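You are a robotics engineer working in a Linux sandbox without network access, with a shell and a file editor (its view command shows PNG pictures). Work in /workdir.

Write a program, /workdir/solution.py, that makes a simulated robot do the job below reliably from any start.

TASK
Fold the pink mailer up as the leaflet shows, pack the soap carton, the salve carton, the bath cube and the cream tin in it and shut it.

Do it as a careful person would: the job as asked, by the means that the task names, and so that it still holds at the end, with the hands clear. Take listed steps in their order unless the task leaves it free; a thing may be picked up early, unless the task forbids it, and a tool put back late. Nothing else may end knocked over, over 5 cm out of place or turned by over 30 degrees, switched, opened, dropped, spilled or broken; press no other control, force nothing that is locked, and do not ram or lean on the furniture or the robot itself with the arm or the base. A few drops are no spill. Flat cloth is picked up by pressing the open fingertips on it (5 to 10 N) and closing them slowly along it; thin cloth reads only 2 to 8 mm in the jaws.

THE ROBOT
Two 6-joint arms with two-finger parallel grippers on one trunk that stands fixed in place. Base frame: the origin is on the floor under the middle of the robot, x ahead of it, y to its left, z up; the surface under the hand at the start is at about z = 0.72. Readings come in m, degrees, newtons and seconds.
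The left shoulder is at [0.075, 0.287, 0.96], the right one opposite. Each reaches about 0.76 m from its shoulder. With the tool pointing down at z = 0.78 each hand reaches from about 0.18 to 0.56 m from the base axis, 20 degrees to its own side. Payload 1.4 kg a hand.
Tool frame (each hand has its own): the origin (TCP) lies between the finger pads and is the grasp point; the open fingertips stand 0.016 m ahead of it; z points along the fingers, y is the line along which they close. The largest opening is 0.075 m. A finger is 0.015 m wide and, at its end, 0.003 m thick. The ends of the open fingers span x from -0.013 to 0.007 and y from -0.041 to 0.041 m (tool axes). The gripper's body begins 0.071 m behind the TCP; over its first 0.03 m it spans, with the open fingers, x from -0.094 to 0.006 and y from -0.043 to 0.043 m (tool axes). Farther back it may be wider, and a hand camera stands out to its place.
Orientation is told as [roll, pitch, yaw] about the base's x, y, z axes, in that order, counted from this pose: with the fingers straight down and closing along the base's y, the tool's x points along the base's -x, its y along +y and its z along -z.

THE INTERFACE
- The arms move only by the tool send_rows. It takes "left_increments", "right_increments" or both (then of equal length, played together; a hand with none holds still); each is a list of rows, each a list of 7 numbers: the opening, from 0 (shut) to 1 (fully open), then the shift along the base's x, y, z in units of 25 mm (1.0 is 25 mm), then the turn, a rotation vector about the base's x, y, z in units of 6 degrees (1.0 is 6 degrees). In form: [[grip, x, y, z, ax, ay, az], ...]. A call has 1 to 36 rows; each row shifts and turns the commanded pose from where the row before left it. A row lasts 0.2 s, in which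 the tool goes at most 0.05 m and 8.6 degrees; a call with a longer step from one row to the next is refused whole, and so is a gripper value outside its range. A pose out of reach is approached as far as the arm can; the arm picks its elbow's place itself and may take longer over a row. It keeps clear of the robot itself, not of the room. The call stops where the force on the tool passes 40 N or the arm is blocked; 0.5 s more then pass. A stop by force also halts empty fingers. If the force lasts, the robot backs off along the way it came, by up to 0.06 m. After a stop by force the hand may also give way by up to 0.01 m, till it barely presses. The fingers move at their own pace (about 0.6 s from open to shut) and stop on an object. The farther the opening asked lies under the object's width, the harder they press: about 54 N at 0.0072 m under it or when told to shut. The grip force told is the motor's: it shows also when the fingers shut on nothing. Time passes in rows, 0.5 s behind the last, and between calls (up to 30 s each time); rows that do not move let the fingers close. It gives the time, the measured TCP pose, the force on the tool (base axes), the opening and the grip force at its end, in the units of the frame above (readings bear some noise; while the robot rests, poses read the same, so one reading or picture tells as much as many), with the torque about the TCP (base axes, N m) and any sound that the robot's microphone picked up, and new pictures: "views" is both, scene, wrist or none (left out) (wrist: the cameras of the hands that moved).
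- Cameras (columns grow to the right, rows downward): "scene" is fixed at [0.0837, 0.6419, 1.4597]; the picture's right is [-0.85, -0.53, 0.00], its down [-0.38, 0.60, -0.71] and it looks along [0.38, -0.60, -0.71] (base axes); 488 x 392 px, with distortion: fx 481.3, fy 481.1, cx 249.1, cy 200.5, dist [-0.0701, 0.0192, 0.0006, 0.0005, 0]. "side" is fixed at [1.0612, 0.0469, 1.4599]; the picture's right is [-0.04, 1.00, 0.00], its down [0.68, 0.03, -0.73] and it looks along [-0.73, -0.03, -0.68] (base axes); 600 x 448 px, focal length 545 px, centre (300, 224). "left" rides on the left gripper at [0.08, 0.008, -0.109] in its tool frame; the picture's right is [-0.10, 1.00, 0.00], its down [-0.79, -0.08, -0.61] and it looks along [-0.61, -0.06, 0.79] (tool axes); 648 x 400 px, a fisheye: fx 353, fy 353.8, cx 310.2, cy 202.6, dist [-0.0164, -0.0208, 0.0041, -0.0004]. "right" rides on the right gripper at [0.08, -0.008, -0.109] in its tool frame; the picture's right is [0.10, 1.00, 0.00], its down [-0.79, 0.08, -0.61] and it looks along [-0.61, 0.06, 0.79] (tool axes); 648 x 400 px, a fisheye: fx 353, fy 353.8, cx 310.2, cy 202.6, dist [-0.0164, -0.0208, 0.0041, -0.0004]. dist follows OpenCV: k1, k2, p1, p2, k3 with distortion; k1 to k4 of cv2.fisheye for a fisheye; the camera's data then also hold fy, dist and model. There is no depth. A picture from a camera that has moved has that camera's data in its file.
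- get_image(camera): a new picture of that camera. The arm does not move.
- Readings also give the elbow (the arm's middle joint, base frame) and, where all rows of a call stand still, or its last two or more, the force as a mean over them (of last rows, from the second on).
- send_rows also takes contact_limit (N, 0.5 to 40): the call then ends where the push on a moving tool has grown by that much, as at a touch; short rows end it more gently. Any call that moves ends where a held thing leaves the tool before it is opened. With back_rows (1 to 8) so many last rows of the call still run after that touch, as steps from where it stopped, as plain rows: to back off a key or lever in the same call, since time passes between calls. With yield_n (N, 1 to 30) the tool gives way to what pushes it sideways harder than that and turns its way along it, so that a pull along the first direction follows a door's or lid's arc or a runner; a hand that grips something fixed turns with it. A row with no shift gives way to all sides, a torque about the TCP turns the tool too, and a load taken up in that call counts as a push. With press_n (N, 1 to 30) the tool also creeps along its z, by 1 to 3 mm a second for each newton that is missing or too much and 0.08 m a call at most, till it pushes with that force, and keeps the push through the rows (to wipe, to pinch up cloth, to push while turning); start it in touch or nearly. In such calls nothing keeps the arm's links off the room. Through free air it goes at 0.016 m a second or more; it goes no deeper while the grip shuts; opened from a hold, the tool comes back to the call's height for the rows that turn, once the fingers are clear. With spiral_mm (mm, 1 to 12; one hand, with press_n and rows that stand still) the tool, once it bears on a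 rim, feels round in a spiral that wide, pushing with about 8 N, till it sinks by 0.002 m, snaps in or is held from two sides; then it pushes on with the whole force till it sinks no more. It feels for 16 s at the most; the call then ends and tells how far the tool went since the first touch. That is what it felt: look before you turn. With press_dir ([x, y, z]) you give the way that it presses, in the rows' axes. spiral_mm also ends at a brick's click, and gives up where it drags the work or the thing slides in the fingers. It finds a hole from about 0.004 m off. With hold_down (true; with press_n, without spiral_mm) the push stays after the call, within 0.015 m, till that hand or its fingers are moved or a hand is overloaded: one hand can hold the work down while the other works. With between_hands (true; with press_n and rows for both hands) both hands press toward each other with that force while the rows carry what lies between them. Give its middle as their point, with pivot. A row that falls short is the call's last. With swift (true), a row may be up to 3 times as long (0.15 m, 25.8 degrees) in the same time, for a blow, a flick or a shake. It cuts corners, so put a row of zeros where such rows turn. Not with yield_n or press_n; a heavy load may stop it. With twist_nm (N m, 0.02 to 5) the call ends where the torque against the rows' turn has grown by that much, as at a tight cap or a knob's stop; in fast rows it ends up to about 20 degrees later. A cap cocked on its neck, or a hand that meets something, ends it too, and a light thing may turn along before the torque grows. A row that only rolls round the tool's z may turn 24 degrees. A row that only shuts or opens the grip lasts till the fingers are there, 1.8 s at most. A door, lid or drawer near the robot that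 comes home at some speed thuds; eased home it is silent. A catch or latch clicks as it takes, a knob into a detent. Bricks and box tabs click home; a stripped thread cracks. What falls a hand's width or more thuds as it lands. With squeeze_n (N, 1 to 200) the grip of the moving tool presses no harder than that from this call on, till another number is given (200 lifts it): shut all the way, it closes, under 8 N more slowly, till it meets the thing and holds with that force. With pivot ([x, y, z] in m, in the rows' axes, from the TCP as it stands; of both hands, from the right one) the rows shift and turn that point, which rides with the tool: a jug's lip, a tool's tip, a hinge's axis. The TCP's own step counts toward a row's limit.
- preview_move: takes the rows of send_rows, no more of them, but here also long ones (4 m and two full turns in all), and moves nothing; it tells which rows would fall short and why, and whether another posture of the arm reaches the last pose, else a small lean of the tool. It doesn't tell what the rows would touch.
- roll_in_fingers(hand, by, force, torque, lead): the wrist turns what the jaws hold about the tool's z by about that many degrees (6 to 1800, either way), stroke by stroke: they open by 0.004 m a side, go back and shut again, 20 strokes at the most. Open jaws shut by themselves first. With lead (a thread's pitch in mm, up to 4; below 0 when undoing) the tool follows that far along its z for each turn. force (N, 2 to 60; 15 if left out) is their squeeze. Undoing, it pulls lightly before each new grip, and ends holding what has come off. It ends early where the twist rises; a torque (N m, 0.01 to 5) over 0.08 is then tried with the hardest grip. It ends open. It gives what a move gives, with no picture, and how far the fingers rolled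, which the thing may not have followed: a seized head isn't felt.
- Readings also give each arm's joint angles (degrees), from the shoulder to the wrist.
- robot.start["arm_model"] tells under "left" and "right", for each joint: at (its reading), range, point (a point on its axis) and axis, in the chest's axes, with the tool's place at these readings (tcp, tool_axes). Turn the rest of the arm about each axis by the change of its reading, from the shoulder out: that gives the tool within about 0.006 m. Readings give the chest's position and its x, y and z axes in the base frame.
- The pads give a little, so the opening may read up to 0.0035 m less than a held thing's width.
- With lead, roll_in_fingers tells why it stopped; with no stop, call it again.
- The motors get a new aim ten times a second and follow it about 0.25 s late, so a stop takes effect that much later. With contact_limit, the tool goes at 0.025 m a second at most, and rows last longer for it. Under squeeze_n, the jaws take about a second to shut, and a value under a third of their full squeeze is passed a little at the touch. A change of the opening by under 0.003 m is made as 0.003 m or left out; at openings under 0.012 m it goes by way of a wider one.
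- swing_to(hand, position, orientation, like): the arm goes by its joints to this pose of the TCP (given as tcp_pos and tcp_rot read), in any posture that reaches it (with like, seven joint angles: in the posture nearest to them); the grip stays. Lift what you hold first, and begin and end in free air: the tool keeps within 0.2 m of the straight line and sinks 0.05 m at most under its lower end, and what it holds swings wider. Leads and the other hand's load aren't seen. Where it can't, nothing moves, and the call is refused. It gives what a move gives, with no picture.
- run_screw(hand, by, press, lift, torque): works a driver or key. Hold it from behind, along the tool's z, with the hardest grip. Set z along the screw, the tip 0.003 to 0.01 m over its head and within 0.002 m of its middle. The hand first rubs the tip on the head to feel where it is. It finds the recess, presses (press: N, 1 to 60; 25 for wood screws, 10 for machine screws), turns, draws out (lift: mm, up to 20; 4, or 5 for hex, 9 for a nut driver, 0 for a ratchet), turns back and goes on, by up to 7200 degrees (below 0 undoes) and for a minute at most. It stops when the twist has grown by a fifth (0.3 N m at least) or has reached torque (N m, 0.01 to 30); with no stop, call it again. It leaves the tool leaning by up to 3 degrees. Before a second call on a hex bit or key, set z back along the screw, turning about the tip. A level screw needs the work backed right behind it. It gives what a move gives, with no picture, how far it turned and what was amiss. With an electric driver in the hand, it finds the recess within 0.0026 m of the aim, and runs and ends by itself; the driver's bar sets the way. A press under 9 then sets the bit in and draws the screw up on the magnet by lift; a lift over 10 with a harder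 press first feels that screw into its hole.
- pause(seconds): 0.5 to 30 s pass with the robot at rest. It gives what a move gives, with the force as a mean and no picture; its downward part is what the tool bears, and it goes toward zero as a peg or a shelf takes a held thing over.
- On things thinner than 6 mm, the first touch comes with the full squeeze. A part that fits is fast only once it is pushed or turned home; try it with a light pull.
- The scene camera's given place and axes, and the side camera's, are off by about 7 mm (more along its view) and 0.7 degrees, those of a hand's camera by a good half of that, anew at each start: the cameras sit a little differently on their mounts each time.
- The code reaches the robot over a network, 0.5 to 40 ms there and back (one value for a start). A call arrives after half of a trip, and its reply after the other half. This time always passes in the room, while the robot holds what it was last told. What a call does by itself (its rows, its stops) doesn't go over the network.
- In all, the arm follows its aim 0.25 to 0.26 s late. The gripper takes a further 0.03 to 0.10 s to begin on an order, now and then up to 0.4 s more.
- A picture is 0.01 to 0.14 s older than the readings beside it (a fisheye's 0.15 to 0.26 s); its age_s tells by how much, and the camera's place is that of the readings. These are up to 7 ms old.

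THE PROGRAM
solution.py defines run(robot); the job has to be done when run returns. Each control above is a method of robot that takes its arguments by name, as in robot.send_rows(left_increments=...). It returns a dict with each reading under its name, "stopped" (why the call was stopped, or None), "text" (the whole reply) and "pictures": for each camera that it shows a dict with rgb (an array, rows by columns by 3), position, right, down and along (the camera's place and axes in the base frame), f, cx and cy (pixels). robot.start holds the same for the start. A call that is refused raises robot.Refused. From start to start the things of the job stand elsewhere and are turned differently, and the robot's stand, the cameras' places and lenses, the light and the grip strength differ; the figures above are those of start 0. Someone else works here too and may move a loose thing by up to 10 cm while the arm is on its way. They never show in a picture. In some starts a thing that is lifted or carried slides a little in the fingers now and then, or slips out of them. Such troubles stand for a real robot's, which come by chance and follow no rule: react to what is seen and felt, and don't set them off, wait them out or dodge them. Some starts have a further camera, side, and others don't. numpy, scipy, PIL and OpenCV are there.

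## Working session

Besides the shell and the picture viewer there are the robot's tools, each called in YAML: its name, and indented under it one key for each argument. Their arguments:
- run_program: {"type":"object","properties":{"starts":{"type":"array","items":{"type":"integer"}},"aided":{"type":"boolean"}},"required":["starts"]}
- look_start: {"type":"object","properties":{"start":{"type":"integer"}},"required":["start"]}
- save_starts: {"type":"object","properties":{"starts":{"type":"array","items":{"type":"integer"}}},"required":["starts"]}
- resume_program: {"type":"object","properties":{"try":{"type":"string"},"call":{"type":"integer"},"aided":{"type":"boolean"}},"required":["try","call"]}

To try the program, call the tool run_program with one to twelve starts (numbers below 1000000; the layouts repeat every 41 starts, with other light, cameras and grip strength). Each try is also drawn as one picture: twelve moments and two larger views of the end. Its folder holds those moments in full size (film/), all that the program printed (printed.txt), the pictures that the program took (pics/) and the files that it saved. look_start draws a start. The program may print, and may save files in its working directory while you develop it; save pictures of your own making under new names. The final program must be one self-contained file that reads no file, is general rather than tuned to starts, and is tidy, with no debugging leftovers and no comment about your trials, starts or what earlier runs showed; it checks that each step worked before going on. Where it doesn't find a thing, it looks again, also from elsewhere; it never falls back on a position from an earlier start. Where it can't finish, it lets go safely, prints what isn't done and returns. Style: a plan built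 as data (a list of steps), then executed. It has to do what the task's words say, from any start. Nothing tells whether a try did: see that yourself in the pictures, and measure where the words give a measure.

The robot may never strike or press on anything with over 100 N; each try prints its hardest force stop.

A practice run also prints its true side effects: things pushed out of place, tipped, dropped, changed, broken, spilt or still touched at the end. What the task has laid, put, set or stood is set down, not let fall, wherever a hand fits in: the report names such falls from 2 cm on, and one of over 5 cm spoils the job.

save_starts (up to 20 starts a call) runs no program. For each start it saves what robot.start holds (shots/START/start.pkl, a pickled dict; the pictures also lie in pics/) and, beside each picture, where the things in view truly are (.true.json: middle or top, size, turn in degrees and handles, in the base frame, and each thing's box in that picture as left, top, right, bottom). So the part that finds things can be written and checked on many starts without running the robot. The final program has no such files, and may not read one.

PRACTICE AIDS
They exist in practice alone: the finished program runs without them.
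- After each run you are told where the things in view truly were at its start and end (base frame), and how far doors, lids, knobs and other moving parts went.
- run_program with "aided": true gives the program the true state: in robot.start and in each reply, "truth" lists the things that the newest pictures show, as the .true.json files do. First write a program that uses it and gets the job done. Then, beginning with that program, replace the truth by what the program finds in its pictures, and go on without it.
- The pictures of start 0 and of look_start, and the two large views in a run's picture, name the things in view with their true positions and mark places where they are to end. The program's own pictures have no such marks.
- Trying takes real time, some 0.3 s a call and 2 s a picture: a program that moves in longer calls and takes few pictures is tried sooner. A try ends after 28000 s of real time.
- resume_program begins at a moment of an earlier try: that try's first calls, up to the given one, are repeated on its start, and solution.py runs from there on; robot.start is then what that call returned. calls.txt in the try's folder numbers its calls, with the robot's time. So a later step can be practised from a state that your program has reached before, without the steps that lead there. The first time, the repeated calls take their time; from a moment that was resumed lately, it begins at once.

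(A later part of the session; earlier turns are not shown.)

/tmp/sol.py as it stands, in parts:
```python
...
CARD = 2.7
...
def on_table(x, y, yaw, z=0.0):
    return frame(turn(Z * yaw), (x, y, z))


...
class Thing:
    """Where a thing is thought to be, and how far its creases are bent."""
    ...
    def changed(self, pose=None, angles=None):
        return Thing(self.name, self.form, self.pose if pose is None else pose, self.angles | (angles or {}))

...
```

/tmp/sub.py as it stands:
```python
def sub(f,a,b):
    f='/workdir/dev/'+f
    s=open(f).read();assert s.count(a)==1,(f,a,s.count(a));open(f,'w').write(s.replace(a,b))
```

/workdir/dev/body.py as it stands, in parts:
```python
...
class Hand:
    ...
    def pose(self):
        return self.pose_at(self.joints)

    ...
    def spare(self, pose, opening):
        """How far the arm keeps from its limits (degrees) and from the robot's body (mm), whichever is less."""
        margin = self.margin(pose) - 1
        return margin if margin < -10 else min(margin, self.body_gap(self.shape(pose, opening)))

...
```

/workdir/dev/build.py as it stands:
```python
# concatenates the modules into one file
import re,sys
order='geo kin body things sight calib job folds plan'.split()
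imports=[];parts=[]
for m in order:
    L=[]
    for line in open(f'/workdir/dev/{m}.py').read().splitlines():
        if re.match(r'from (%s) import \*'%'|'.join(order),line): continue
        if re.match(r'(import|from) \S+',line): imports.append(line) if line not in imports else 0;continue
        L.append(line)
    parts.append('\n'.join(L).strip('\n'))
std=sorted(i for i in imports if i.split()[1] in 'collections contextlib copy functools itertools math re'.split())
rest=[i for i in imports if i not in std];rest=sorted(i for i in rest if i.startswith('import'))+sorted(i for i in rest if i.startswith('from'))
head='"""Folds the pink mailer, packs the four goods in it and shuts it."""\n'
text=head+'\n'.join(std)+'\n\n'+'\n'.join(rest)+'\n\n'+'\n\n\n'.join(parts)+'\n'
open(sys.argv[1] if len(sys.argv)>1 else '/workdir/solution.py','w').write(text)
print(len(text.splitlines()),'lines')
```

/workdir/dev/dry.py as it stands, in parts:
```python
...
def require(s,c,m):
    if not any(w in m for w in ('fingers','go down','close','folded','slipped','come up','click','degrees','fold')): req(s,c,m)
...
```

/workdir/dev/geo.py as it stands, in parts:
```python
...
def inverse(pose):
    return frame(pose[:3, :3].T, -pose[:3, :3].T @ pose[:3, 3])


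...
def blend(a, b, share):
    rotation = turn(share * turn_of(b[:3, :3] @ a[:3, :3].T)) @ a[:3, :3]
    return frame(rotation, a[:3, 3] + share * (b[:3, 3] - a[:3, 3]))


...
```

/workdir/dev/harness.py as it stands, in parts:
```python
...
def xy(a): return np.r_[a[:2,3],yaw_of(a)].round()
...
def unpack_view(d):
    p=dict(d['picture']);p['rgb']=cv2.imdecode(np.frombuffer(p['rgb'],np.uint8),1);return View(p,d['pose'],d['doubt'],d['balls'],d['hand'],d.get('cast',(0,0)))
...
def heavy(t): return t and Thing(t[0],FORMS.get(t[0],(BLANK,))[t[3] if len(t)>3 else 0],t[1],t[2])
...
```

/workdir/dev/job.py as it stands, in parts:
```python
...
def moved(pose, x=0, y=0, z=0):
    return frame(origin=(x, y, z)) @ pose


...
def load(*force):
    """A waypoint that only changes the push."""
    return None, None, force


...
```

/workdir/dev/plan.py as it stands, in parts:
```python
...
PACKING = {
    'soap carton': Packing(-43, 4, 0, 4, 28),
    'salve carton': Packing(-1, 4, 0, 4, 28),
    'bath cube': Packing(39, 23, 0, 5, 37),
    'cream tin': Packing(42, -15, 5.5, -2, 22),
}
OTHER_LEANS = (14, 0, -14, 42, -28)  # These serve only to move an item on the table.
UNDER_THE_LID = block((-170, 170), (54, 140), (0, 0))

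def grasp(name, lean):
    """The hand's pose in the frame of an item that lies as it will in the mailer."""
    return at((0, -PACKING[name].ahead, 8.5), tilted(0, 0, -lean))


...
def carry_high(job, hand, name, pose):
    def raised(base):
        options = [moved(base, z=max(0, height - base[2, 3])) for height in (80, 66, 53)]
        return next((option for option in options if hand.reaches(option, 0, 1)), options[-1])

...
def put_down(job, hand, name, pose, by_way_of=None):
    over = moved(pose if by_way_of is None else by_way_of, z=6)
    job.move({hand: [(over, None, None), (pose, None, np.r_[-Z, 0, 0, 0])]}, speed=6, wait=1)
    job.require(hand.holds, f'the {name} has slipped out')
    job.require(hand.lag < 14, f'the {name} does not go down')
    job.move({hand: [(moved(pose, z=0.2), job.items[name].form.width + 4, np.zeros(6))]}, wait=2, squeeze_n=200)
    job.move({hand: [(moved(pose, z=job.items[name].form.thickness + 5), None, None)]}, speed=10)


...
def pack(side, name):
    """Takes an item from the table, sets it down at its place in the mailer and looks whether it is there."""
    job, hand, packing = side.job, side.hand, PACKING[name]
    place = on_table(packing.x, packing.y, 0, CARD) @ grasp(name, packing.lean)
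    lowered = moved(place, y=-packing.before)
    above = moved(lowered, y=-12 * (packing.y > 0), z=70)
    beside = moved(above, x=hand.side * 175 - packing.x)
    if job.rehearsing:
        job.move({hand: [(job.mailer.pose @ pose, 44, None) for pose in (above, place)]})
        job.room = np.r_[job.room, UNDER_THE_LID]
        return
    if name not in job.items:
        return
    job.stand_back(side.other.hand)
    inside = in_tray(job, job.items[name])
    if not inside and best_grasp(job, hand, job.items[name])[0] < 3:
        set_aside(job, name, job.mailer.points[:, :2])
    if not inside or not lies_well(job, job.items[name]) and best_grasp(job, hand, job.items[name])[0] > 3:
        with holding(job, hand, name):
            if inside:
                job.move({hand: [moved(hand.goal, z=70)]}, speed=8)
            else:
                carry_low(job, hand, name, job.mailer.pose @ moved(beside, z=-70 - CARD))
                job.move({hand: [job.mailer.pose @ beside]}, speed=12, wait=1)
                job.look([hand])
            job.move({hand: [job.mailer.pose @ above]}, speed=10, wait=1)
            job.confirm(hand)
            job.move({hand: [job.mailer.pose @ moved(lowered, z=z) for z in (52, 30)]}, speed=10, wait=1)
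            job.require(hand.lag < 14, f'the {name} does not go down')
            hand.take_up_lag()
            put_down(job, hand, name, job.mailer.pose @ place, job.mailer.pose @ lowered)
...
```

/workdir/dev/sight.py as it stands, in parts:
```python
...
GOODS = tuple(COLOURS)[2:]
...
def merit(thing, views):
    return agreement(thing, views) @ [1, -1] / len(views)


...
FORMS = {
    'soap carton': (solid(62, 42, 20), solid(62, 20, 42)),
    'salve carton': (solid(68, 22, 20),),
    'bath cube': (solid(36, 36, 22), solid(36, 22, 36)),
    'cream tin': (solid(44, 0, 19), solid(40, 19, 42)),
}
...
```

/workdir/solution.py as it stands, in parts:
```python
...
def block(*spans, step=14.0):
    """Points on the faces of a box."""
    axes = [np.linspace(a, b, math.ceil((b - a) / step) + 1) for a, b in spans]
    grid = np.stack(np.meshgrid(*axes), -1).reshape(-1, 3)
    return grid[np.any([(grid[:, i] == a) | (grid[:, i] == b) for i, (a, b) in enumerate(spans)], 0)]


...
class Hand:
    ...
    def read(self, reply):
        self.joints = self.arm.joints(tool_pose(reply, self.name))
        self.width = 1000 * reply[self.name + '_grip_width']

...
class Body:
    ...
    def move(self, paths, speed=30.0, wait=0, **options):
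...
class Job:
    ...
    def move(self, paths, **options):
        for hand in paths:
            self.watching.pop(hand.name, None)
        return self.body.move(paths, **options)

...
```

View /tmp/m.png

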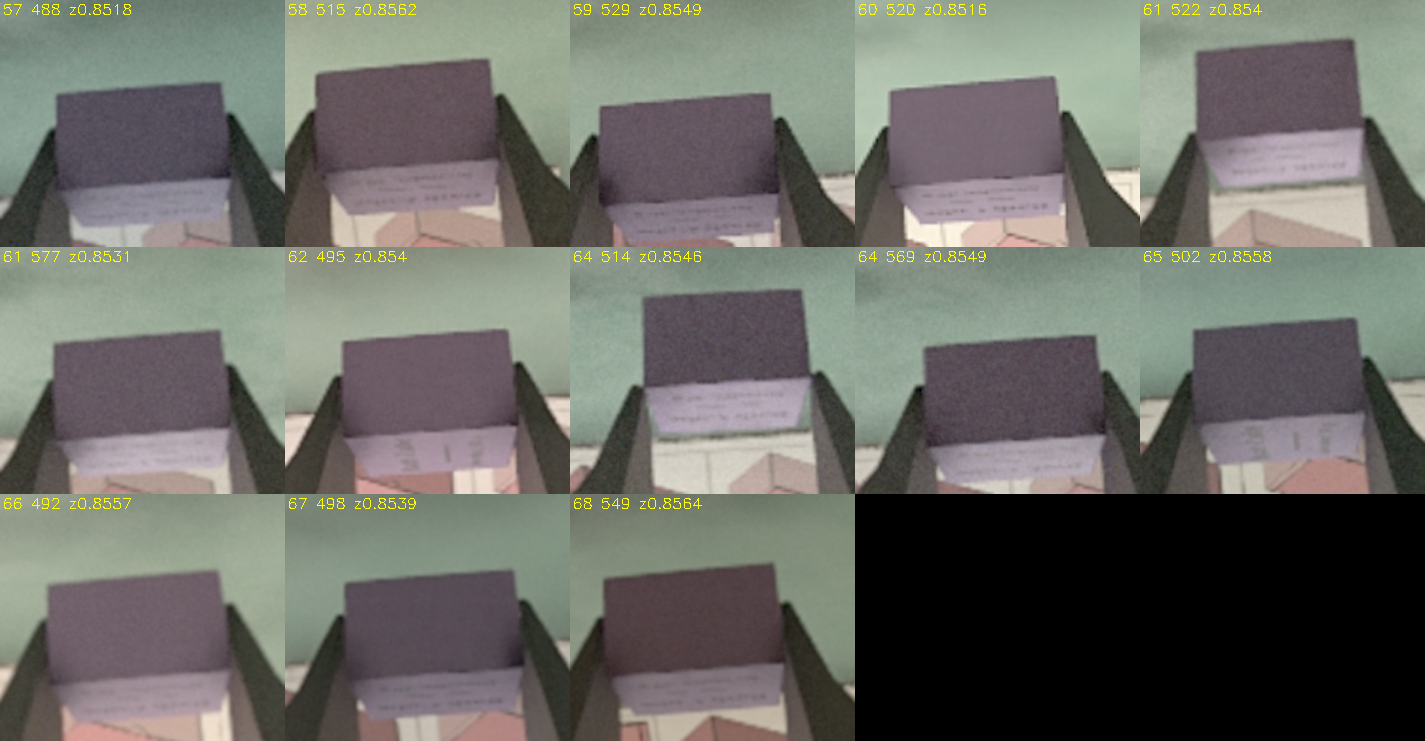

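```bash
cd /workdir/dev; cat > /tmp/t.py <<'E'
from harness import *
import glob
rows=[]
for d in sorted(glob.glob('/workdir/runs/13[28]_start*/state_08.pkl'))+sorted(glob.glob('/workdir/runs/12[23]_start*/state_08.pkl'))[:8]:
    S=pickle.load(open(d,'rb'));H=S['job']['body'].hands;M=S['job']['mailer'][1];o=d.split('/')[-2]+f' {xy(M)}'
    for name,hn in (('soap carton','left'),('salve carton','right'),('bath cube','left'),('cream tin','right')):
        p=PACKING[name];h=H[hn];low=moved(on_table(p.x,p.y,0,CARD)@grasp(name,p.lean),y=-p.before);r=[]
        for z in (70,86):
            ab=moved(low,y=-12*(p.y>0),z=z);be=moved(ab,x=h.side*175-p.x)
            r.append(min(h.spare(M@blend(be,ab,t),44) for t in (0,.33,.66,1)))
        o+=f'  {name[:4]} {r[0]:.0f}/{r[1]:.0f}'
    print(o)
E
python3 - < /tmp/t.py
```

```text
132_start16 [411. -41. -94.]  soap 53/55  salv 41/43  bath 45/44  crea 46/48
132_start17 [396.  -8. -91.]  soap 41/43  salv 45/46  bath 36/37  crea 50/51
132_start20 [410.   1. -93.]  soap 49/50  salv 41/43  bath 43/44  crea 46/48
132_start21 [402.  16. -89.]  soap 46/47  salv 41/42  bath 40/42  crea 46/47
132_start22 [410. -17. -95.]  soap 47/48  salv 41/43  bath 41/42  crea 46/48
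132_start24 [401.  -9. -89.]  soap 46/47  salv 42/44  bath 40/41  crea 47/49
132_start25 [409. -29. -92.]  soap 48/49  salv 43/45  bath 42/43  crea 49/50
132_start26 [407.  -4. -91.]  soap 49/50  salv 43/45  bath 43/44  crea 48/50
132_start28 [413. -24. -94.]  soap 50/52  salv 44/45  bath 44/45  crea 49/50
132_start29 [407. -15. -88.]  soap 49/50  salv 45/47  bath 43/44  crea 50/52
132_start31 [405. -20. -91.]  soap 47/48  salv 42/44  bath 41/42  crea 48/49
138_start30 [409. -17. -94.]  soap 49/50  salv 43/44  bath 43/45  crea 48/49
138_start42 [407. -32. -92.]  soap 52/54  salv 41/42  bath 45/43  crea 46/48
138_start44 [406. -14. -92.]  soap 50/51  salv 43/45  bath 44/45  crea 48/50
122_start1 [421. -25. -92.]  soap 56/56  salv 44/46  bath 42/40  crea 49/51
122_start10 [422. -19. -95.]  soap 52/53  salv 45/47  bath 46/47  crea 50/52
122_start11 [415. -48. -94.]  soap 55/56  salv 42/44  bath 41/40  crea 47/49
122_start15 [419. -24. -93.]  soap 53/55  salv 43/45  bath 47/45  crea 48/50
122_start37 [415. -24. -91.]  soap 50/51  salv 47/48  bath 44/46  crea 52/53
122_start4 [426.  -2. -90.]  soap 50/52  salv 47/49  bath 44/46  crea 53/54
122_start6 [416. -41. -92.]  soap 52/54  salv 43/45  bath 45/44  crea 48/50
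122_start7 [418. -36. -94.]  soap 52/53  salv 44/46  bath 46/46  crea 50/51
```

```bash
cd /workdir/dev; cat > /tmp/t2.py <<'E'
from harness import *
import glob
for d in sorted(glob.glob('/workdir/runs/13[28]_start*/state_12.pkl'))+sorted(glob.glob('/workdir/runs/12[23]_start*/state_12.pkl')):
    d=d[:-13];S=[pickle.load(open(f'{d}/state_{i:02d}.pkl','rb')) for i in range(8,13)];H=S[0]['job']['body'].hands;o=d.split('/')[-1]
    for k,name in enumerate(GOODS):
        o+=f' | {name[:4]}'
        for f in sorted(glob.glob(d+'/looks/0*.pkl')):
            if not S[k]['n']<int(f[-8:-4])<S[k+1]['n']: continue
            L=pickle.load(open(f,'rb'))
            if sum(v['hand'] is not None for v in L['views'])!=1: continue
            v=unpack_view(L['views'][0]);v.screen=heavy(L['after']);h=H[v.hand];pose=v.pose@inverse(h.camera)
            loc=inverse(L['after'][1])@pose
            if abs(loc[0,3])>120 or not 70<loc[2,3]<92: continue
            it=Thing(name,FORMS[name][0],pose@inverse(grasp(name,PACKING[name].lean))@on_table(0,0,90))
            by=np.arange(-6,21,2);m=np.array([merit(it.changed(moved(it.pose,z=-b)),[v]) for b in by])
            o+=f' {by[m.argmax()]} ({m.max():.0f},{m[3]:.0f})'
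    print(o)
E
python3 - < /tmp/t2.py
```

```text
132_start16 | soap 2 (1537,1535) | salv -4 (854,853) | bath -2 (1374,1361) | crea -6 (498,253)
132_start17 | soap 2 (603,577) | salv 0 (1013,1013) | bath 0 (1888,1888) | crea -6 (-268,-391)
132_start20 | soap -2 (3,2) | salv 2 (1062,1037) | bath 0 (1368,1368) | crea -6 (138,-41)
132_start21 | soap 2 (1748,1686) | salv -2 (878,878) | bath -2 (1819,1814) | crea -6 (575,362)
132_start22 | soap 2 (1458,1449) | salv -2 (908,905) | bath -4 (1349,1250) | crea -6 (186,3)
132_start24 | soap -2 (946,946) | salv -2 (936,929) | bath -2 (1737,1736) | crea -6 (343,178)
132_start25 | soap 2 (1769,1679) | salv 0 (813,813) | bath 0 (1762,1762) | crea -6 (-37,-191)
132_start26 | soap 0 (336,336) | salv 2 (845,845) | bath -2 (1660,1612) | crea -6 (286,155)
132_start28 | soap -2 (784,779) | salv -2 (324,320) | bath 0 (1673,1673) | crea -6 (134,-62)
132_start29 | soap 0 (1155,1155) | salv -4 (790,789) | bath 0 (1603,1603) | crea -6 (526,241)
132_start31 | soap 0 (1583,1583) | salv -2 (996,992) | bath 0 (1745,1745) | crea -6 (777,496)
138_start30 | soap -2 (1406,1396) | salv -2 (1076,1072) | bath -2 (1735,1660) | crea -6 (524,419)
138_start42 | soap 2 (209,208) | salv 0 (741,741) | bath 0 (1634,1634) | crea -6 (-138,-140)
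138_start44 | soap -2 (277,277) | salv -2 (1241,1237) | bath 0 (1452,1452) | crea -6 (1678,1373)
122_start1 | soap | salv | bath | crea
122_start10 | soap | salv | bath | crea
122_start11 | soap | salv | bath | crea
122_start15 | soap | salv | bath | crea
122_start37 | soap | salv | bath | crea
122_start4 | soap | salv | bath | crea
122_start6 | soap | salv | bath | crea
122_start8 | soap | salv | bath | crea
123_start17 | soap | salv | bath | crea
123_start19 | soap | salv | bath | crea
123_start20 | soap | salv | bath | crea
123_start22 | soap | salv | bath | crea
123_start23 | soap | salv | bath | crea
123_start25 | soap | salv | bath | crea
123_start27 | soap | salv | bath | crea
123_start31 | soap | salv | bath | crea
```

```bash
cd /workdir/dev; python3 - <<'E'
exec(open('/tmp/sub.py').read())
sub('plan.py',"UNDER_THE_LID = block(","OVER_THE_WALLS = 86  # At this height an item clears them even if it has slid down in the fingers.\nUNDER_THE_LID = block(")
sub('plan.py',"y=-12 * (packing.y > 0), z=70)","y=-12 * (packing.y > 0), z=OVER_THE_WALLS)")
sub('plan.py',"job.move({hand: [moved(hand.goal, z=70)]}, speed=8)","job.move({hand: [moved(hand.goal, z=OVER_THE_WALLS)]}, speed=8)")
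sub('plan.py',"moved(beside, z=-70 - CARD)","moved(beside, z=-OVER_THE_WALLS - CARD)")
sub('plan.py',"""    job.require(hand.holds, f'the {name} has slipped out')
    job.require(hand.lag < 14, f'the {name} does not go down')""","""    job.require(hand.holds, f'the {name} has slipped out')
    job.require(hand.lag < 20, f'the {name} does not go down')""")
sub('plan.py',"for height in (80, 66, 53)]","for height in (96, 80, 66, 53)]")
E
python3 dry.py 3 | tail -3; python3 build.py; cp ../solution.py sol_v5.py; diff sol_v4.py sol_v5.py; python3 -B -c "
import sys; sys.path.insert(0,'/workdir'); import solution; print('ok')"
```

```text
3 [449. 122. -95.] 300.0 [382.  74. -64.]l [ 372.   85. -118.]l [410. -20. -94.]l 0 D Aso 1 D 2 Asa Acr D 3 4 5 6 7 8 9 10 11 12 | t 930 n 329 p 206 cpu 51
2240 lines
1845a1846
> OVER_THE_WALLS = 86  # At this height an item clears them even if it has slid down in the fingers.
1908c1909
<         options = [moved(base, z=max(0, height - base[2, 3])) for height in (80, 66, 53)]
---
>         options = [moved(base, z=max(0, height - base[2, 3])) for height in (96, 80, 66, 53)]
1931c1932
<     job.require(hand.lag < 14, f'the {name} does not go down')
---
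>     job.require(hand.lag < 20, f'the {name} does not go down')
2015c2016
<     above = moved(lowered, y=-12 * (packing.y > 0), z=70)
---
>     above = moved(lowered, y=-12 * (packing.y > 0), z=OVER_THE_WALLS)
2030c2031
<                 job.move({hand: [moved(hand.goal, z=70)]}, speed=8)
---
>                 job.move({hand: [moved(hand.goal, z=OVER_THE_WALLS)]}, speed=8)
2032c2033
<                 carry_low(job, hand, name, job.mailer.pose @ moved(beside, z=-70 - CARD))
---
>                 carry_low(job, hand, name, job.mailer.pose @ moved(beside, z=-OVER_THE_WALLS - CARD))
ok
```

run_program:
  starts: [61,64,69,70,71,72,73,74,75,76,77,78]

```text
start 61: the program ran to its end; ended at 1176 s after 615 calls; force stops 0; side effects: none; picture: runs/140_start61/film.png
truly, at the start (base frame, m): pink mailer middle [0.375, 0.002, 0.721], turned -124.0 degrees; soap carton middle [0.381, 0.292, 0.73], turned -94.0 degrees; pink mailer inside top [0.378, 0.0, 0.723], turned -124.0 degrees; salve carton middle [0.369, -0.259, 0.73], turned -100.0 degrees; bath cube middle [0.443, 0.348, 0.731], turned -85.0 degrees; cream tin middle [0.485, -0.312, 0.729], turned -59.0 degrees; pink mailer right outer wall middle [0.305, -0.104, 0.721], turned to -0.0 degrees (shut 90.0, open 0.0); pink mailer right wall top middle [0.287, -0.131, 0.721], turned to 0.0 degrees (shut 90.0, open 0.0); pink mailer right back ear middle [0.377, -0.142, 0.721], turned to 0.0 degrees (shut 90.0, open 0.0); pink mailer right inner wall middle [0.269, -0.158, 0.721], turned to 0.0 degrees (shut 90.0, open 0.0); pink mailer right front ear middle [0.241, -0.052, 0.721], turned to -0.0 degrees (shut 90.0, open 0.0); pink mailer back wall middle [0.444, -0.044, 0.721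], turned to -0.0 degrees (shut 90.0, open 0.0); pink mailer right lid wing middle [0.453, -0.179, 0.721], turned to 0.0 degrees (shut 90.0, open 0.0); pink mailer front wall middle [0.306, 0.048, 0.721], turned to 0.0 degrees (shut 90.0, open 0.0); pink mailer lid middle [0.512, -0.089, 0.721], turned to -0.0 degrees (shut 90.0, open 0.0); pink mailer left front ear middle [0.373, 0.146, 0.721], turned to -0.0 degrees (shut 90.0, open 0.0)
truly, at the end (base frame, m): pink mailer right wall top middle [0.396, -0.1, 0.779], turned to 92.6 degrees (shut 90.0, open 0.0); pink mailer left wall top middle [0.396, 0.091, 0.779], turned to 93.8 degrees (shut 90.0, open 0.0); pink mailer right outer wall middle [0.396, -0.103, 0.751], turned to 89.5 degrees (shut 90.0, open 0.0); pink mailer left outer wall middle [0.396, 0.094, 0.751], turned to 89.5 degrees (shut 90.0, open 0.0); pink mailer right inner wall middle [0.396, -0.096, 0.751], turned to 86.7 degrees (shut 90.0, open 0.0); pink mailer right lid wing middle [0.396, -0.087, 0.756], turned to 103.2 degrees (shut 90.0, open 0.0); pink mailer left inner wall middle [0.396, 0.087, 0.751], turned to 85.5 degrees (shut 90.0, open 0.0); pink mailer left lid wing middle [0.396, 0.078, 0.757], turned to 103.2 degrees (shut 90.0, open 0.0); pink mailer lid middle [0.396, -0.004, 0.777], turned to 91.2 degrees (shut 90.0, open 0.0); pink mailer back wall middle [0.449, -0.004, 0.751], turned to 91.3 degrees (shut 90.0, open 0.0); pink mailer front wall middle [0.341, -0.005, 0.75], turned to 89.1 degrees (shut 90.0, open 0.0)
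truly, parts that move: pink mailer right outer wall turns from 90 (shut) to 0 (open) degrees: -0 at the start, -0.1 to 90.4 on the way, 89.5 at the end; pink mailer right wall top turns from 90 (shut) to 0 (open) degrees: 0 at the start, -0.5 to 99.2 on the way, 92.6 at the end; pink mailer right back ear turns from 90 (shut) to 0 (open) degrees: 0 at the start, -29.6 to 157.3 on the way, 89.5 at the end; pink mailer right inner wall turns from 90 (shut) to 0 (open) degrees: 0 at the start, -0.1 to 106 on the way, 86.7 at the end; pink mailer right front ear turns from 90 (shut) to 0 (open) degrees: -0 at the start, -12.1 to 163.2 on the way, 89.5 at the end; pink mailer back wall turns from 90 (shut) to 0 (open) degrees: -0 at the start, -0 to 137.9 on the way, 91.3 at the end; pink mailer right lid wing turns from 90 (shut) to 0 (open) degrees: 0 at the start, -1.4 to 172 on the way, 103.2 at the end; pink mailer front wall turns from 90 (shut) to 0 (open) degrees: 0 at the start, 0 to 147.7 on the way, 89.1 at the end

start 64: the program ran to its end; ended at 1205 s after 658 calls; force stops 0; side effects: none; picture: runs/140_start64/film.png
truly, at the start (base frame, m): pink mailer middle [0.418, 0.115, 0.721], turned -122.0 degrees; soap carton middle [0.331, 0.34, 0.73], turned -93.0 degrees; pink mailer inside top [0.421, 0.113, 0.723], turned -122.0 degrees; salve carton middle [0.361, -0.27, 0.73], turned -89.0 degrees; bath cube middle [0.458, 0.389, 0.731], turned -91.0 degrees; cream tin middle [0.474, -0.254, 0.729], turned -115.0 degrees; pink mailer right inner wall middle [0.316, -0.047, 0.721], turned to 0.0 degrees (shut 90.0, open 0.0); pink mailer left front ear middle [0.412, 0.259, 0.721], turned to -0.0 degrees (shut 90.0, open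 0.0); pink mailer right wall top middle [0.333, -0.02, 0.721], turned to 0.0 degrees (shut 90.0, open 0.0); pink mailer right outer wall middle [0.35, 0.007, 0.721], turned to -0.0 degrees (shut 90.0, open 0.0); pink mailer front wall middle [0.348, 0.159, 0.721], turned to 0.0 degrees (shut 90.0, open 0.0); pink mailer right back ear middle [0.424, -0.029, 0.721], turned to 0.0 degrees (shut 90.0, open 0.0); pink mailer left outer wall middle [0.486, 0.223, 0.721], turned to -0.0 degrees (shut 90.0, open 0.0); pink mailer left wall top middle [0.503, 0.25, 0.721], turned to 0.0 degrees (shut 90.0, open 0.0); pink mailer right front ear middle [0.285, 0.058, 0.721], turned to -0.0 degrees (shut 90.0, open 0.0); pink mailer left inner wall middle [0.52, 0.277, 0.721], turned to 0.0 degrees (shut 90.0, open 0.0)
truly, at the end (base frame, m): pink mailer middle [0.413, -0.028, 0.721], turned -86.0 degrees; pink mailer right wall top middle [0.419, -0.123, 0.779], turned to 92.8 degrees (shut 90.0, open 0.0); pink mailer left wall top middle [0.407, 0.067, 0.779], turned to 93.8 degrees (shut 90.0, open 0.0); pink mailer right outer wall middle [0.419, -0.127, 0.751], turned to 89.5 degrees (shut 90.0, open 0.0); pink mailer right inner wall middle [0.419, -0.12, 0.751], turned to 86.5 degrees (shut 90.0, open 0.0); pink mailer right lid wing middle [0.419, -0.11, 0.756], turned to 103.2 degrees (shut 90.0, open 0.0); pink mailer left outer wall middle [0.406, 0.07, 0.751], turned to 89.5 degrees (shut 90.0, open 0.0); pink mailer left inner wall middle [0.407, 0.063, 0.751], turned to 85.5 degrees (shut 90.0, open 0.0); pink mailer left lid wing middle [0.408, 0.054, 0.757], turned to 103.3 degrees (shut 90.0, open 0.0); pink mailer lid middle [0.413, -0.028, 0.777],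 turned to 91.3 degrees (shut 90.0, open 0.0); pink mailer front wall middle [0.359, -0.032, 0.75], turned to 89.1 degrees (shut 90.0, open 0.0); pink mailer back wall middle [0.466, -0.025, 0.751], turned to 91.3 degrees (shut 90.0, open 0.0)
truly, parts that move: pink mailer right inner wall turns from 90 (shut) to 0 (open) degrees: 0 at the start, 0 to 111.1 on the way, 86.5 at the end; pink mailer left front ear turns from 90 (shut) to 0 (open) degrees: -0 at the start, -34.9 to 159.9 on the way, 89.5 at the end; pink mailer right wall top turns from 90 (shut) to 0 (open) degrees: 0 at the start, -0.4 to 99 on the way, 92.8 at the end; pink mailer right outer wall turns from 90 (shut) to 0 (open) degrees: -0 at the start, -0.1 to 90.4 on the way, 89.5 at the end; pink mailer front wall turns from 90 (shut) to 0 (open) degrees: 0 at the start, 0 to 145.9 on the way, 89.1 at the end; pink mailer right back ear turns from 90 (shut) to 0 (open) degrees: 0 at the start, -28.9 to 156.8 on the way, 89.5 at the end; pink mailer left outer wall turns from 90 (shut) to 0 (open) degrees: -0 at the start, -0.4 to 90.4 on the way, 89.5 at the end; pink mailer left wall top turns from 90 (shut) to 0 (open) degrees: 0 at the start, -0.4 to 105 on the way, 93.8 at the end
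shut the lid: the right hand cannot reach [ 446. -213.  110.]

start 69: the program ran to its end; ended at 1184 s after 644 calls; force stops 0; side effects: none; picture: runs/140_start69/film.png
truly, at the start (base frame, m): pink mailer middle [0.348, 0.004, 0.721], turned -143.0 degrees; soap carton middle [0.289, 0.207, 0.73], turned -85.0 degrees; pink mailer inside top [0.35, 0.001, 0.723], turned -143.0 degrees; salve carton middle [0.317, -0.398, 0.73], turned -68.0 degrees; bath cube middle [0.414, 0.246, 0.731], turned -87.0 degrees; cream tin middle [0.401, -0.398, 0.729], turned -94.0 degrees; pink mailer right lid wing middle [0.361, -0.192, 0.721], turned to 0.0 degrees (shut 90.0, open 0.0); pink mailer front wall middle [0.298, 0.07, 0.721], turned to 0.0 degrees (shut 90.0, open 0.0); pink mailer right back ear middle [0.303, -0.132, 0.721], turned to 0.0 degrees (shut 90.0, open 0.0); pink mailer right front ear middle [0.204, -0.002, 0.721], turned to -0.0 degrees (shut 90.0, open 0.0); pink mailer right outer wall middle [0.246, -0.073, 0.721], turned to -0.0 degrees (shut 90.0, open 0.0); pink mailer lid middle [0.447, -0.127, 0.721], turned to -0.0 degrees (shut 90.0, open 0.0); pink mailer right wall top middle [0.22, -0.092, 0.721], turned to 0.0 degrees (shut 90.0, open 0.0); pink mailer left front ear middle [0.393, 0.141, 0.721], turned to -0.0 degrees (shut 90.0, open 0.0); pink mailer back wall middle [0.398, -0.062, 0.721], turned to -0.0 degrees (shut 90.0, open 0.0); pink mailer tuck flap middle [0.494, -0.188, 0.721], turned to -0.0 degrees (shut 90.0, open 0.0)
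truly, at the end (base frame, m): pink mailer right wall top middle [0.406, -0.124, 0.779], turned to 92.4 degrees (shut 90.0, open 0.0); pink mailer left wall top middle [0.414, 0.067, 0.779], turned to 93.5 degrees (shut 90.0, open 0.0); pink mailer right outer wall middle [0.406, -0.127, 0.751], turned to 89.5 degrees (shut 90.0, open 0.0); pink mailer right inner wall middle [0.406, -0.12, 0.751], turned to 86.9 degrees (shut 90.0, open 0.0); pink mailer right lid wing middle [0.407, -0.11, 0.756], turned to 103.2 degrees (shut 90.0, open 0.0); pink mailer left outer wall middle [0.415, 0.07, 0.751], turned to 89.5 degrees (shut 90.0, open 0.0); pink mailer left inner wall middle [0.414, 0.063, 0.751], turned to 85.8 degrees (shut 90.0, open 0.0); pink mailer left lid wing middle [0.415, 0.054, 0.757], turned to 103.2 degrees (shut 90.0, open 0.0); pink mailer lid middle [0.411, -0.028, 0.777], turned to 91.3 degrees (shut 90.0, open 0.0); pink mailer front wall middle [0.356, -0.026, 0.75], turned to 89.2 degrees (shut 90.0, open 0.0); pink mailer back wall middle [0.464, -0.031, 0.751], turned to 91.2 degrees (shut 90.0, open 0.0); mailer leaflet middle [0.77, -0.08, 0.853], turned -90.0 degrees
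truly, parts that move: pink mailer right lid wing turns from 90 (shut) to 0 (open) degrees: 0 at the start, -3 to 172 on the way, 103.2 at the end; pink mailer front wall turns from 90 (shut) to 0 (open) degrees: 0 at the start, -0.2 to 145.9 on the way, 89.2 at the end; pink mailer right back ear turns from 90 (shut) to 0 (open) degrees: 0 at the start, -29.2 to 155.6 on the way, 89.5 at the end; pink mailer right front ear turns from 90 (shut) to 0 (open) degrees: -0 at the start, -8.8 to 162.3 on the way, 89.5 at the end; pink mailer right outer wall turns from 90 (shut) to 0 (open) degrees: -0 at the start, -0.1 to 90.4 on the way, 89.5 at the end; pink mailer lid turns from 90 (shut) to 0 (open) degrees: -0 at the start, -1.2 to 91.3 on the way, 91.3 at the end; pink mailer right wall top turns from 90 (shut) to 0 (open) degrees: 0 at the start, -0.4 to 98.5 on the way, 92.4 at the end; pink mailer left front ear turns from 90 (shut) to 0 (open) degrees: -0 at the start, -34.5 to 157.6 on the way, 89.5 at the end
raise the front wall: the front ear is not in the fingers

start 70: the program ran to its end; ended at 1134 s after 613 calls; force stops 0; side effects: none; picture: runs/140_start70/film.png
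truly, at the start (base frame, m): pink mailer middle [0.349, -0.056, 0.721], turned -68.0 degrees; soap carton middle [0.29, 0.313, 0.73], turned -77.0 degrees; pink mailer inside top [0.353, -0.054, 0.723], turned -68.0 degrees; salve carton middle [0.293, -0.323, 0.73], turned -99.0 degrees; bath cube middle [0.397, 0.344, 0.731], turned -79.0 degrees; cream tin middle [0.41, -0.317, 0.729], turned -100.0 degrees; pink mailer left wall top middle [0.289, 0.092, 0.721], turned to 0.0 degrees (shut 90.0, open 0.0); pink mailer left inner wall middle [0.277, 0.122, 0.721], turned to 0.0 degrees (shut 90.0, open 0.0); pink mailer left outer wall middle [0.301, 0.062, 0.721], turned to -0.0 degrees (shut 90.0, open 0.0); pink mailer left back ear middle [0.38, 0.085, 0.721], turned to 0.0 degrees (shut 90.0, open 0.0); pink mailer left front ear middle [0.229, 0.023, 0.721], turned to -0.0 degrees (shut 90.0, open 0.0); pink mailer left lid wing middle [0.461, 0.107, 0.721], turned to 0.0 degrees (shut 90.0, open 0.0); pink mailer back wall middle [0.426, -0.024, 0.721], turned to -0.0 degrees (shut 90.0, open 0.0); pink mailer front wall middle [0.273, -0.087, 0.721], turned to 0.0 degrees (shut 90.0, open 0.0); pink mailer right front ear middle [0.319, -0.196, 0.721], turned to -0.0 degrees (shut 90.0, open 0.0); pink mailer lid middle [0.501, 0.007, 0.721], turned to -0.0 degrees (shut 90.0, open 0.0)
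truly, at the end (base frame, m): pink mailer middle [0.412, -0.043, 0.721], turned -90.0 degrees; pink mailer left wall top middle [0.412, 0.052, 0.779], turned to 94.7 degrees (shut 90.0, open 0.0); pink mailer right wall top middle [0.413, -0.139, 0.78], turned to 89.7 degrees (shut 90.0, open 0.0); pink mailer left outer wall middle [0.412, 0.055, 0.751], turned to 89.6 degrees (shut 90.0, open 0.0); pink mailer right outer wall middle [0.413, -0.142, 0.751], turned to 89.6 degrees (shut 90.0, open 0.0); pink mailer left inner wall middle [0.412, 0.048, 0.75], turned to 85.2 degrees (shut 90.0, open 0.0); pink mailer right inner wall middle [0.413, -0.135, 0.751], turned to 90.4 degrees (shut 90.0, open 0.0); pink mailer left lid wing middle [0.412, 0.039, 0.757], turned to 103.3 degrees (shut 90.0, open 0.0); pink mailer lid middle [0.413, -0.043, 0.777], turned to 91.3 degrees (shut 90.0, open 0.0); pink mailer front wall middle [0.358, -0.044, 0.75], turned to 89.2 degrees (shut 90.0, open 0.0); pink mailer back wall middle [0.466, -0.043, 0.751], turned to 91.2 degrees (shut 90.0, open 0.0); mailer leaflet middle [0.77, 0.02, 0.853], turned -90.0 degrees
truly, parts that move: pink mailer left wall top turns from 90 (shut) to 0 (open) degrees: 0 at the start, -0.4 to 109.8 on the way, 94.7 at the end; pink mailer left inner wall turns from 90 (shut) to 0 (open) degrees: 0 at the start, 0 to 105.2 on the way, 85.2 at the end; pink mailer left outer wall turns from 90 (shut) to 0 (open) degrees: -0 at the start, -0 to 90.4 on the way, 89.6 at the end; pink mailer left back ear turns from 90 (shut) to 0 (open) degrees: 0 at the start, -28.6 to 156.1 on the way, 89.5 at the end; pink mailer left front ear turns from 90 (shut) to 0 (open) degrees: -0 at the start, -9.5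 to 161.7 on the way, 89.5 at the end; pink mailer left lid wing turns from 90 (shut) to 0 (open) degrees: 0 at the start, 0 to 172 on the way, 103.3 at the end; pink mailer back wall turns from 90 (shut) to 0 (open) degrees: -0 at the start, -0 to 138.8 on the way, 91.2 at the end; pink mailer front wall turns from 90 (shut) to 0 (open) degrees: 0 at the start, -0.1 to 146.3 on the way, 89.2 at the end

start 71: the program ran to its end; ended at 1125 s after 614 calls; force stops 0; side effects: none; picture: runs/140_start71/film.png
truly, at the start (base frame, m): pink mailer middle [0.328, -0.077, 0.721], turned -56.0 degrees; soap carton middle [0.317, 0.258, 0.73], turned -96.0 degrees; pink mailer inside top [0.331, -0.075, 0.723], turned -56.0 degrees; salve carton middle [0.295, -0.348, 0.73], turned -77.0 degrees; bath cube middle [0.414, 0.289, 0.731], turned -82.0 degrees; cream tin middle [0.402, -0.334, 0.729], turned -90.0 degrees; pink mailer right front ear middle [0.327, -0.221, 0.721], turned to -0.0 degrees (shut 90.0, open 0.0); pink mailer left back ear middle [0.329, 0.067, 0.721], turned to 0.0 degrees (shut 90.0, open 0.0); pink mailer left lid wing middle [0.403, 0.105, 0.721], turned to 0.0 degrees (shut 90.0, open 0.0); pink mailer right outer wall middle [0.399, -0.183, 0.721], turned to -0.0 degrees (shut 90.0, open 0.0); pink mailer left wall top middle [0.238, 0.055, 0.721], turned to -0.0 degrees (shut 90.0, open 0.0); pink mailer left inner wall middle [0.22, 0.081, 0.721], turned to 0.0 degrees (shut 90.0, open 0.0); pink mailer right wall top middle [0.417, -0.21, 0.721], turned to 0.0 degrees (shut 90.0, open 0.0); pink mailer left outer wall middle [0.256, 0.028, 0.721], turned to -0.0 degrees (shut 90.0, open 0.0); pink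 mailer right inner wall middle [0.435, -0.236, 0.721], turned to 0.0 degrees (shut 90.0, open 0.0); pink mailer front wall middle [0.259, -0.124, 0.721], turned to 0.0 degrees (shut 90.0, open 0.0)
truly, at the end (base frame, m): pink mailer right wall top middle [0.394, -0.128, 0.779], turned to 92.8 degrees (shut 90.0, open 0.0); pink mailer left wall top middle [0.417, 0.061, 0.779], turned to 93.9 degrees (shut 90.0, open 0.0); pink mailer right outer wall middle [0.393, -0.131, 0.751], turned to 89.5 degrees (shut 90.0, open 0.0); pink mailer left outer wall middle [0.417, 0.064, 0.751], turned to 89.5 degrees (shut 90.0, open 0.0); pink mailer right inner wall middle [0.394, -0.124, 0.751], turned to 86.5 degrees (shut 90.0, open 0.0); pink mailer right lid wing middle [0.396, -0.115, 0.757], turned to 103.2 degrees (shut 90.0, open 0.0); pink mailer left inner wall middle [0.416, 0.057, 0.751], turned to 85.4 degrees (shut 90.0, open 0.0); pink mailer left lid wing middle [0.416, 0.048, 0.757], turned to 103.2 degrees (shut 90.0, open 0.0); pink mailer lid middle [0.406, -0.033, 0.777], turned to 91.2 degrees (shut 90.0, open 0.0); pink mailer front wall middle [0.351, -0.027, 0.75], turned to 89.1 degrees (shut 90.0, open 0.0); pink mailer back wall middle [0.458, -0.04, 0.751], turned to 91.3 degrees (shut 90.0, open 0.0); mailer leaflet middle [0.77, -0.03, 0.853], turned -90.0 degrees
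truly, parts that move: pink mailer right front ear turns from 90 (shut) to 0 (open) degrees: -0 at the start, -12.8 to 163.3 on the way, 89.5 at the end; pink mailer left back ear turns from 90 (shut) to 0 (open) degrees: 0 at the start, -29.2 to 155 on the way, 89.5 at the end; pink mailer left lid wing turns from 90 (shut) to 0 (open) degrees: 0 at the start, 0 to 172 on the way, 103.2 at the end; pink mailer right outer wall turns from 90 (shut) to 0 (open) degrees: -0 at the start, -0.1 to 90.4 on the way, 89.5 at the end; pink mailer left wall top turns from 90 (shut) to 0 (open) degrees: -0 at the start, -0.4 to 101 on the way, 93.9 at the end; pink mailer left inner wall turns from 90 (shut) to 0 (open) degrees: 0 at the start, 0 to 110.2 on the way, 85.4 at the end; pink mailer right wall top turns from 90 (shut) to 0 (open) degrees: 0 at the start, -0.5 to 98.1 on the way, 92.8 at the end; pink mailer left outer wall turns from 90 (shut) to 0 (open) degrees: -0 at the start, -0.1 to 90.4 on the way, 89.5 at the end

start 72: the program ran to its end; ended at 1085 s after 578 calls; force stops 0; side effects: none; picture: runs/140_start72/film.png
truly, at the start (base frame, m): pink mailer middle [0.324, 0.022, 0.721], turned -75.0 degrees; soap carton middle [0.287, 0.31, 0.73], turned -95.0 degrees; pink mailer inside top [0.328, 0.023, 0.723], turned -75.0 degrees; salve carton middle [0.256, -0.383, 0.73], turned -92.0 degrees; bath cube middle [0.35, 0.295, 0.731], turned -97.0 degrees; cream tin middle [0.359, -0.342, 0.729], turned -103.0 degrees; pink mailer left outer wall middle [0.291, 0.145, 0.721], turned to -0.0 degrees (shut 90.0, open 0.0); pink mailer left back ear middle [0.373, 0.158, 0.721], turned to 0.0 degrees (shut 90.0, open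 0.0); pink mailer left wall top middle [0.283, 0.177, 0.721], turned to 0.0 degrees (shut 90.0, open 0.0); pink mailer back wall middle [0.404, 0.043, 0.721], turned to -0.0 degrees (shut 90.0, open 0.0); pink mailer left front ear middle [0.215, 0.116, 0.721], turned to -0.0 degrees (shut 90.0, open 0.0); pink mailer front wall middle [0.244, 0.001, 0.721], turned to 0.0 degrees (shut 90.0, open 0.0); pink mailer left inner wall middle [0.275, 0.207, 0.721], turned to 0.0 degrees (shut 90.0, open 0.0); pink mailer right front ear middle [0.275, -0.114, 0.721], turned to -0.0 degrees (shut 90.0, open 0.0); pink mailer right outer wall middle [0.357, -0.101, 0.721], turned to -0.0 degrees (shut 90.0, open 0.0); pink mailer right wall top middle [0.365, -0.133, 0.721], turned to 0.0 degrees (shut 90.0, open 0.0)
truly, at the end (base frame, m): pink mailer left wall top middle [0.411, 0.071, 0.779], turned to 93.6 degrees (shut 90.0, open 0.0); pink mailer right wall top middle [0.391, -0.118, 0.779], turned to 93.0 degrees (shut 90.0, open 0.0); pink mailer left outer wall middle [0.411, 0.074, 0.751], turned to 89.5 degrees (shut 90.0, open 0.0); pink mailer left inner wall middle [0.41, 0.067, 0.751], turned to 85.6 degrees (shut 90.0, open 0.0); pink mailer right outer wall middle [0.391, -0.122, 0.751], turned to 89.5 degrees (shut 90.0, open 0.0); pink mailer left lid wing middle [0.41, 0.058, 0.757], turned to 103.2 degrees (shut 90.0, open 0.0); pink mailer right inner wall middle [0.391, -0.114, 0.751], turned to 86.3 degrees (shut 90.0, open 0.0); pink mailer right lid wing middle [0.393, -0.105, 0.756], turned to 103.2 degrees (shut 90.0, open 0.0); pink mailer lid middle [0.401, -0.024, 0.777], turned to 91.3 degrees (shut 90.0, open 0.0); pink mailer back wall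 middle [0.454, -0.029, 0.751], turned to 91.3 degrees (shut 90.0, open 0.0); pink mailer front wall middle [0.347, -0.018, 0.75], turned to 89.1 degrees (shut 90.0, open 0.0); mailer leaflet middle [0.718, -0.003, 0.853], turned -90.0 degrees
truly, parts that move: pink mailer left outer wall turns from 90 (shut) to 0 (open) degrees: -0 at the start, -0.1 to 90.4 on the way, 89.5 at the end; pink mailer left back ear turns from 90 (shut) to 0 (open) degrees: 0 at the start, -1.2 to 154 on the way, 89.5 at the end; pink mailer left wall top turns from 90 (shut) to 0 (open) degrees: 0 at the start, -0.4 to 99.2 on the way, 93.6 at the end; pink mailer back wall turns from 90 (shut) to 0 (open) degrees: -0 at the start, -0 to 137.2 on the way, 91.3 at the end; pink mailer left front ear turns from 90 (shut) to 0 (open) degrees: -0 at the start, -12.1 to 159.1 on the way, 89.5 at the end; pink mailer front wall turns from 90 (shut) to 0 (open) degrees: 0 at the start, 0 to 147.9 on the way, 89.1 at the end; pink mailer left inner wall turns from 90 (shut) to 0 (open) degrees: 0 at the start, 0 to 108.6 on the way, 85.6 at the end; pink mailer right front ear turns from 90 (shut) to 0 (open) degrees: -0 at the start, -35.3 to 162.8 on the way, 89.5 at the end

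start 73: the program ran to its end; ended at 1100 s after 594 calls; force stops 0; side effects: none; picture: runs/140_start73/film.png
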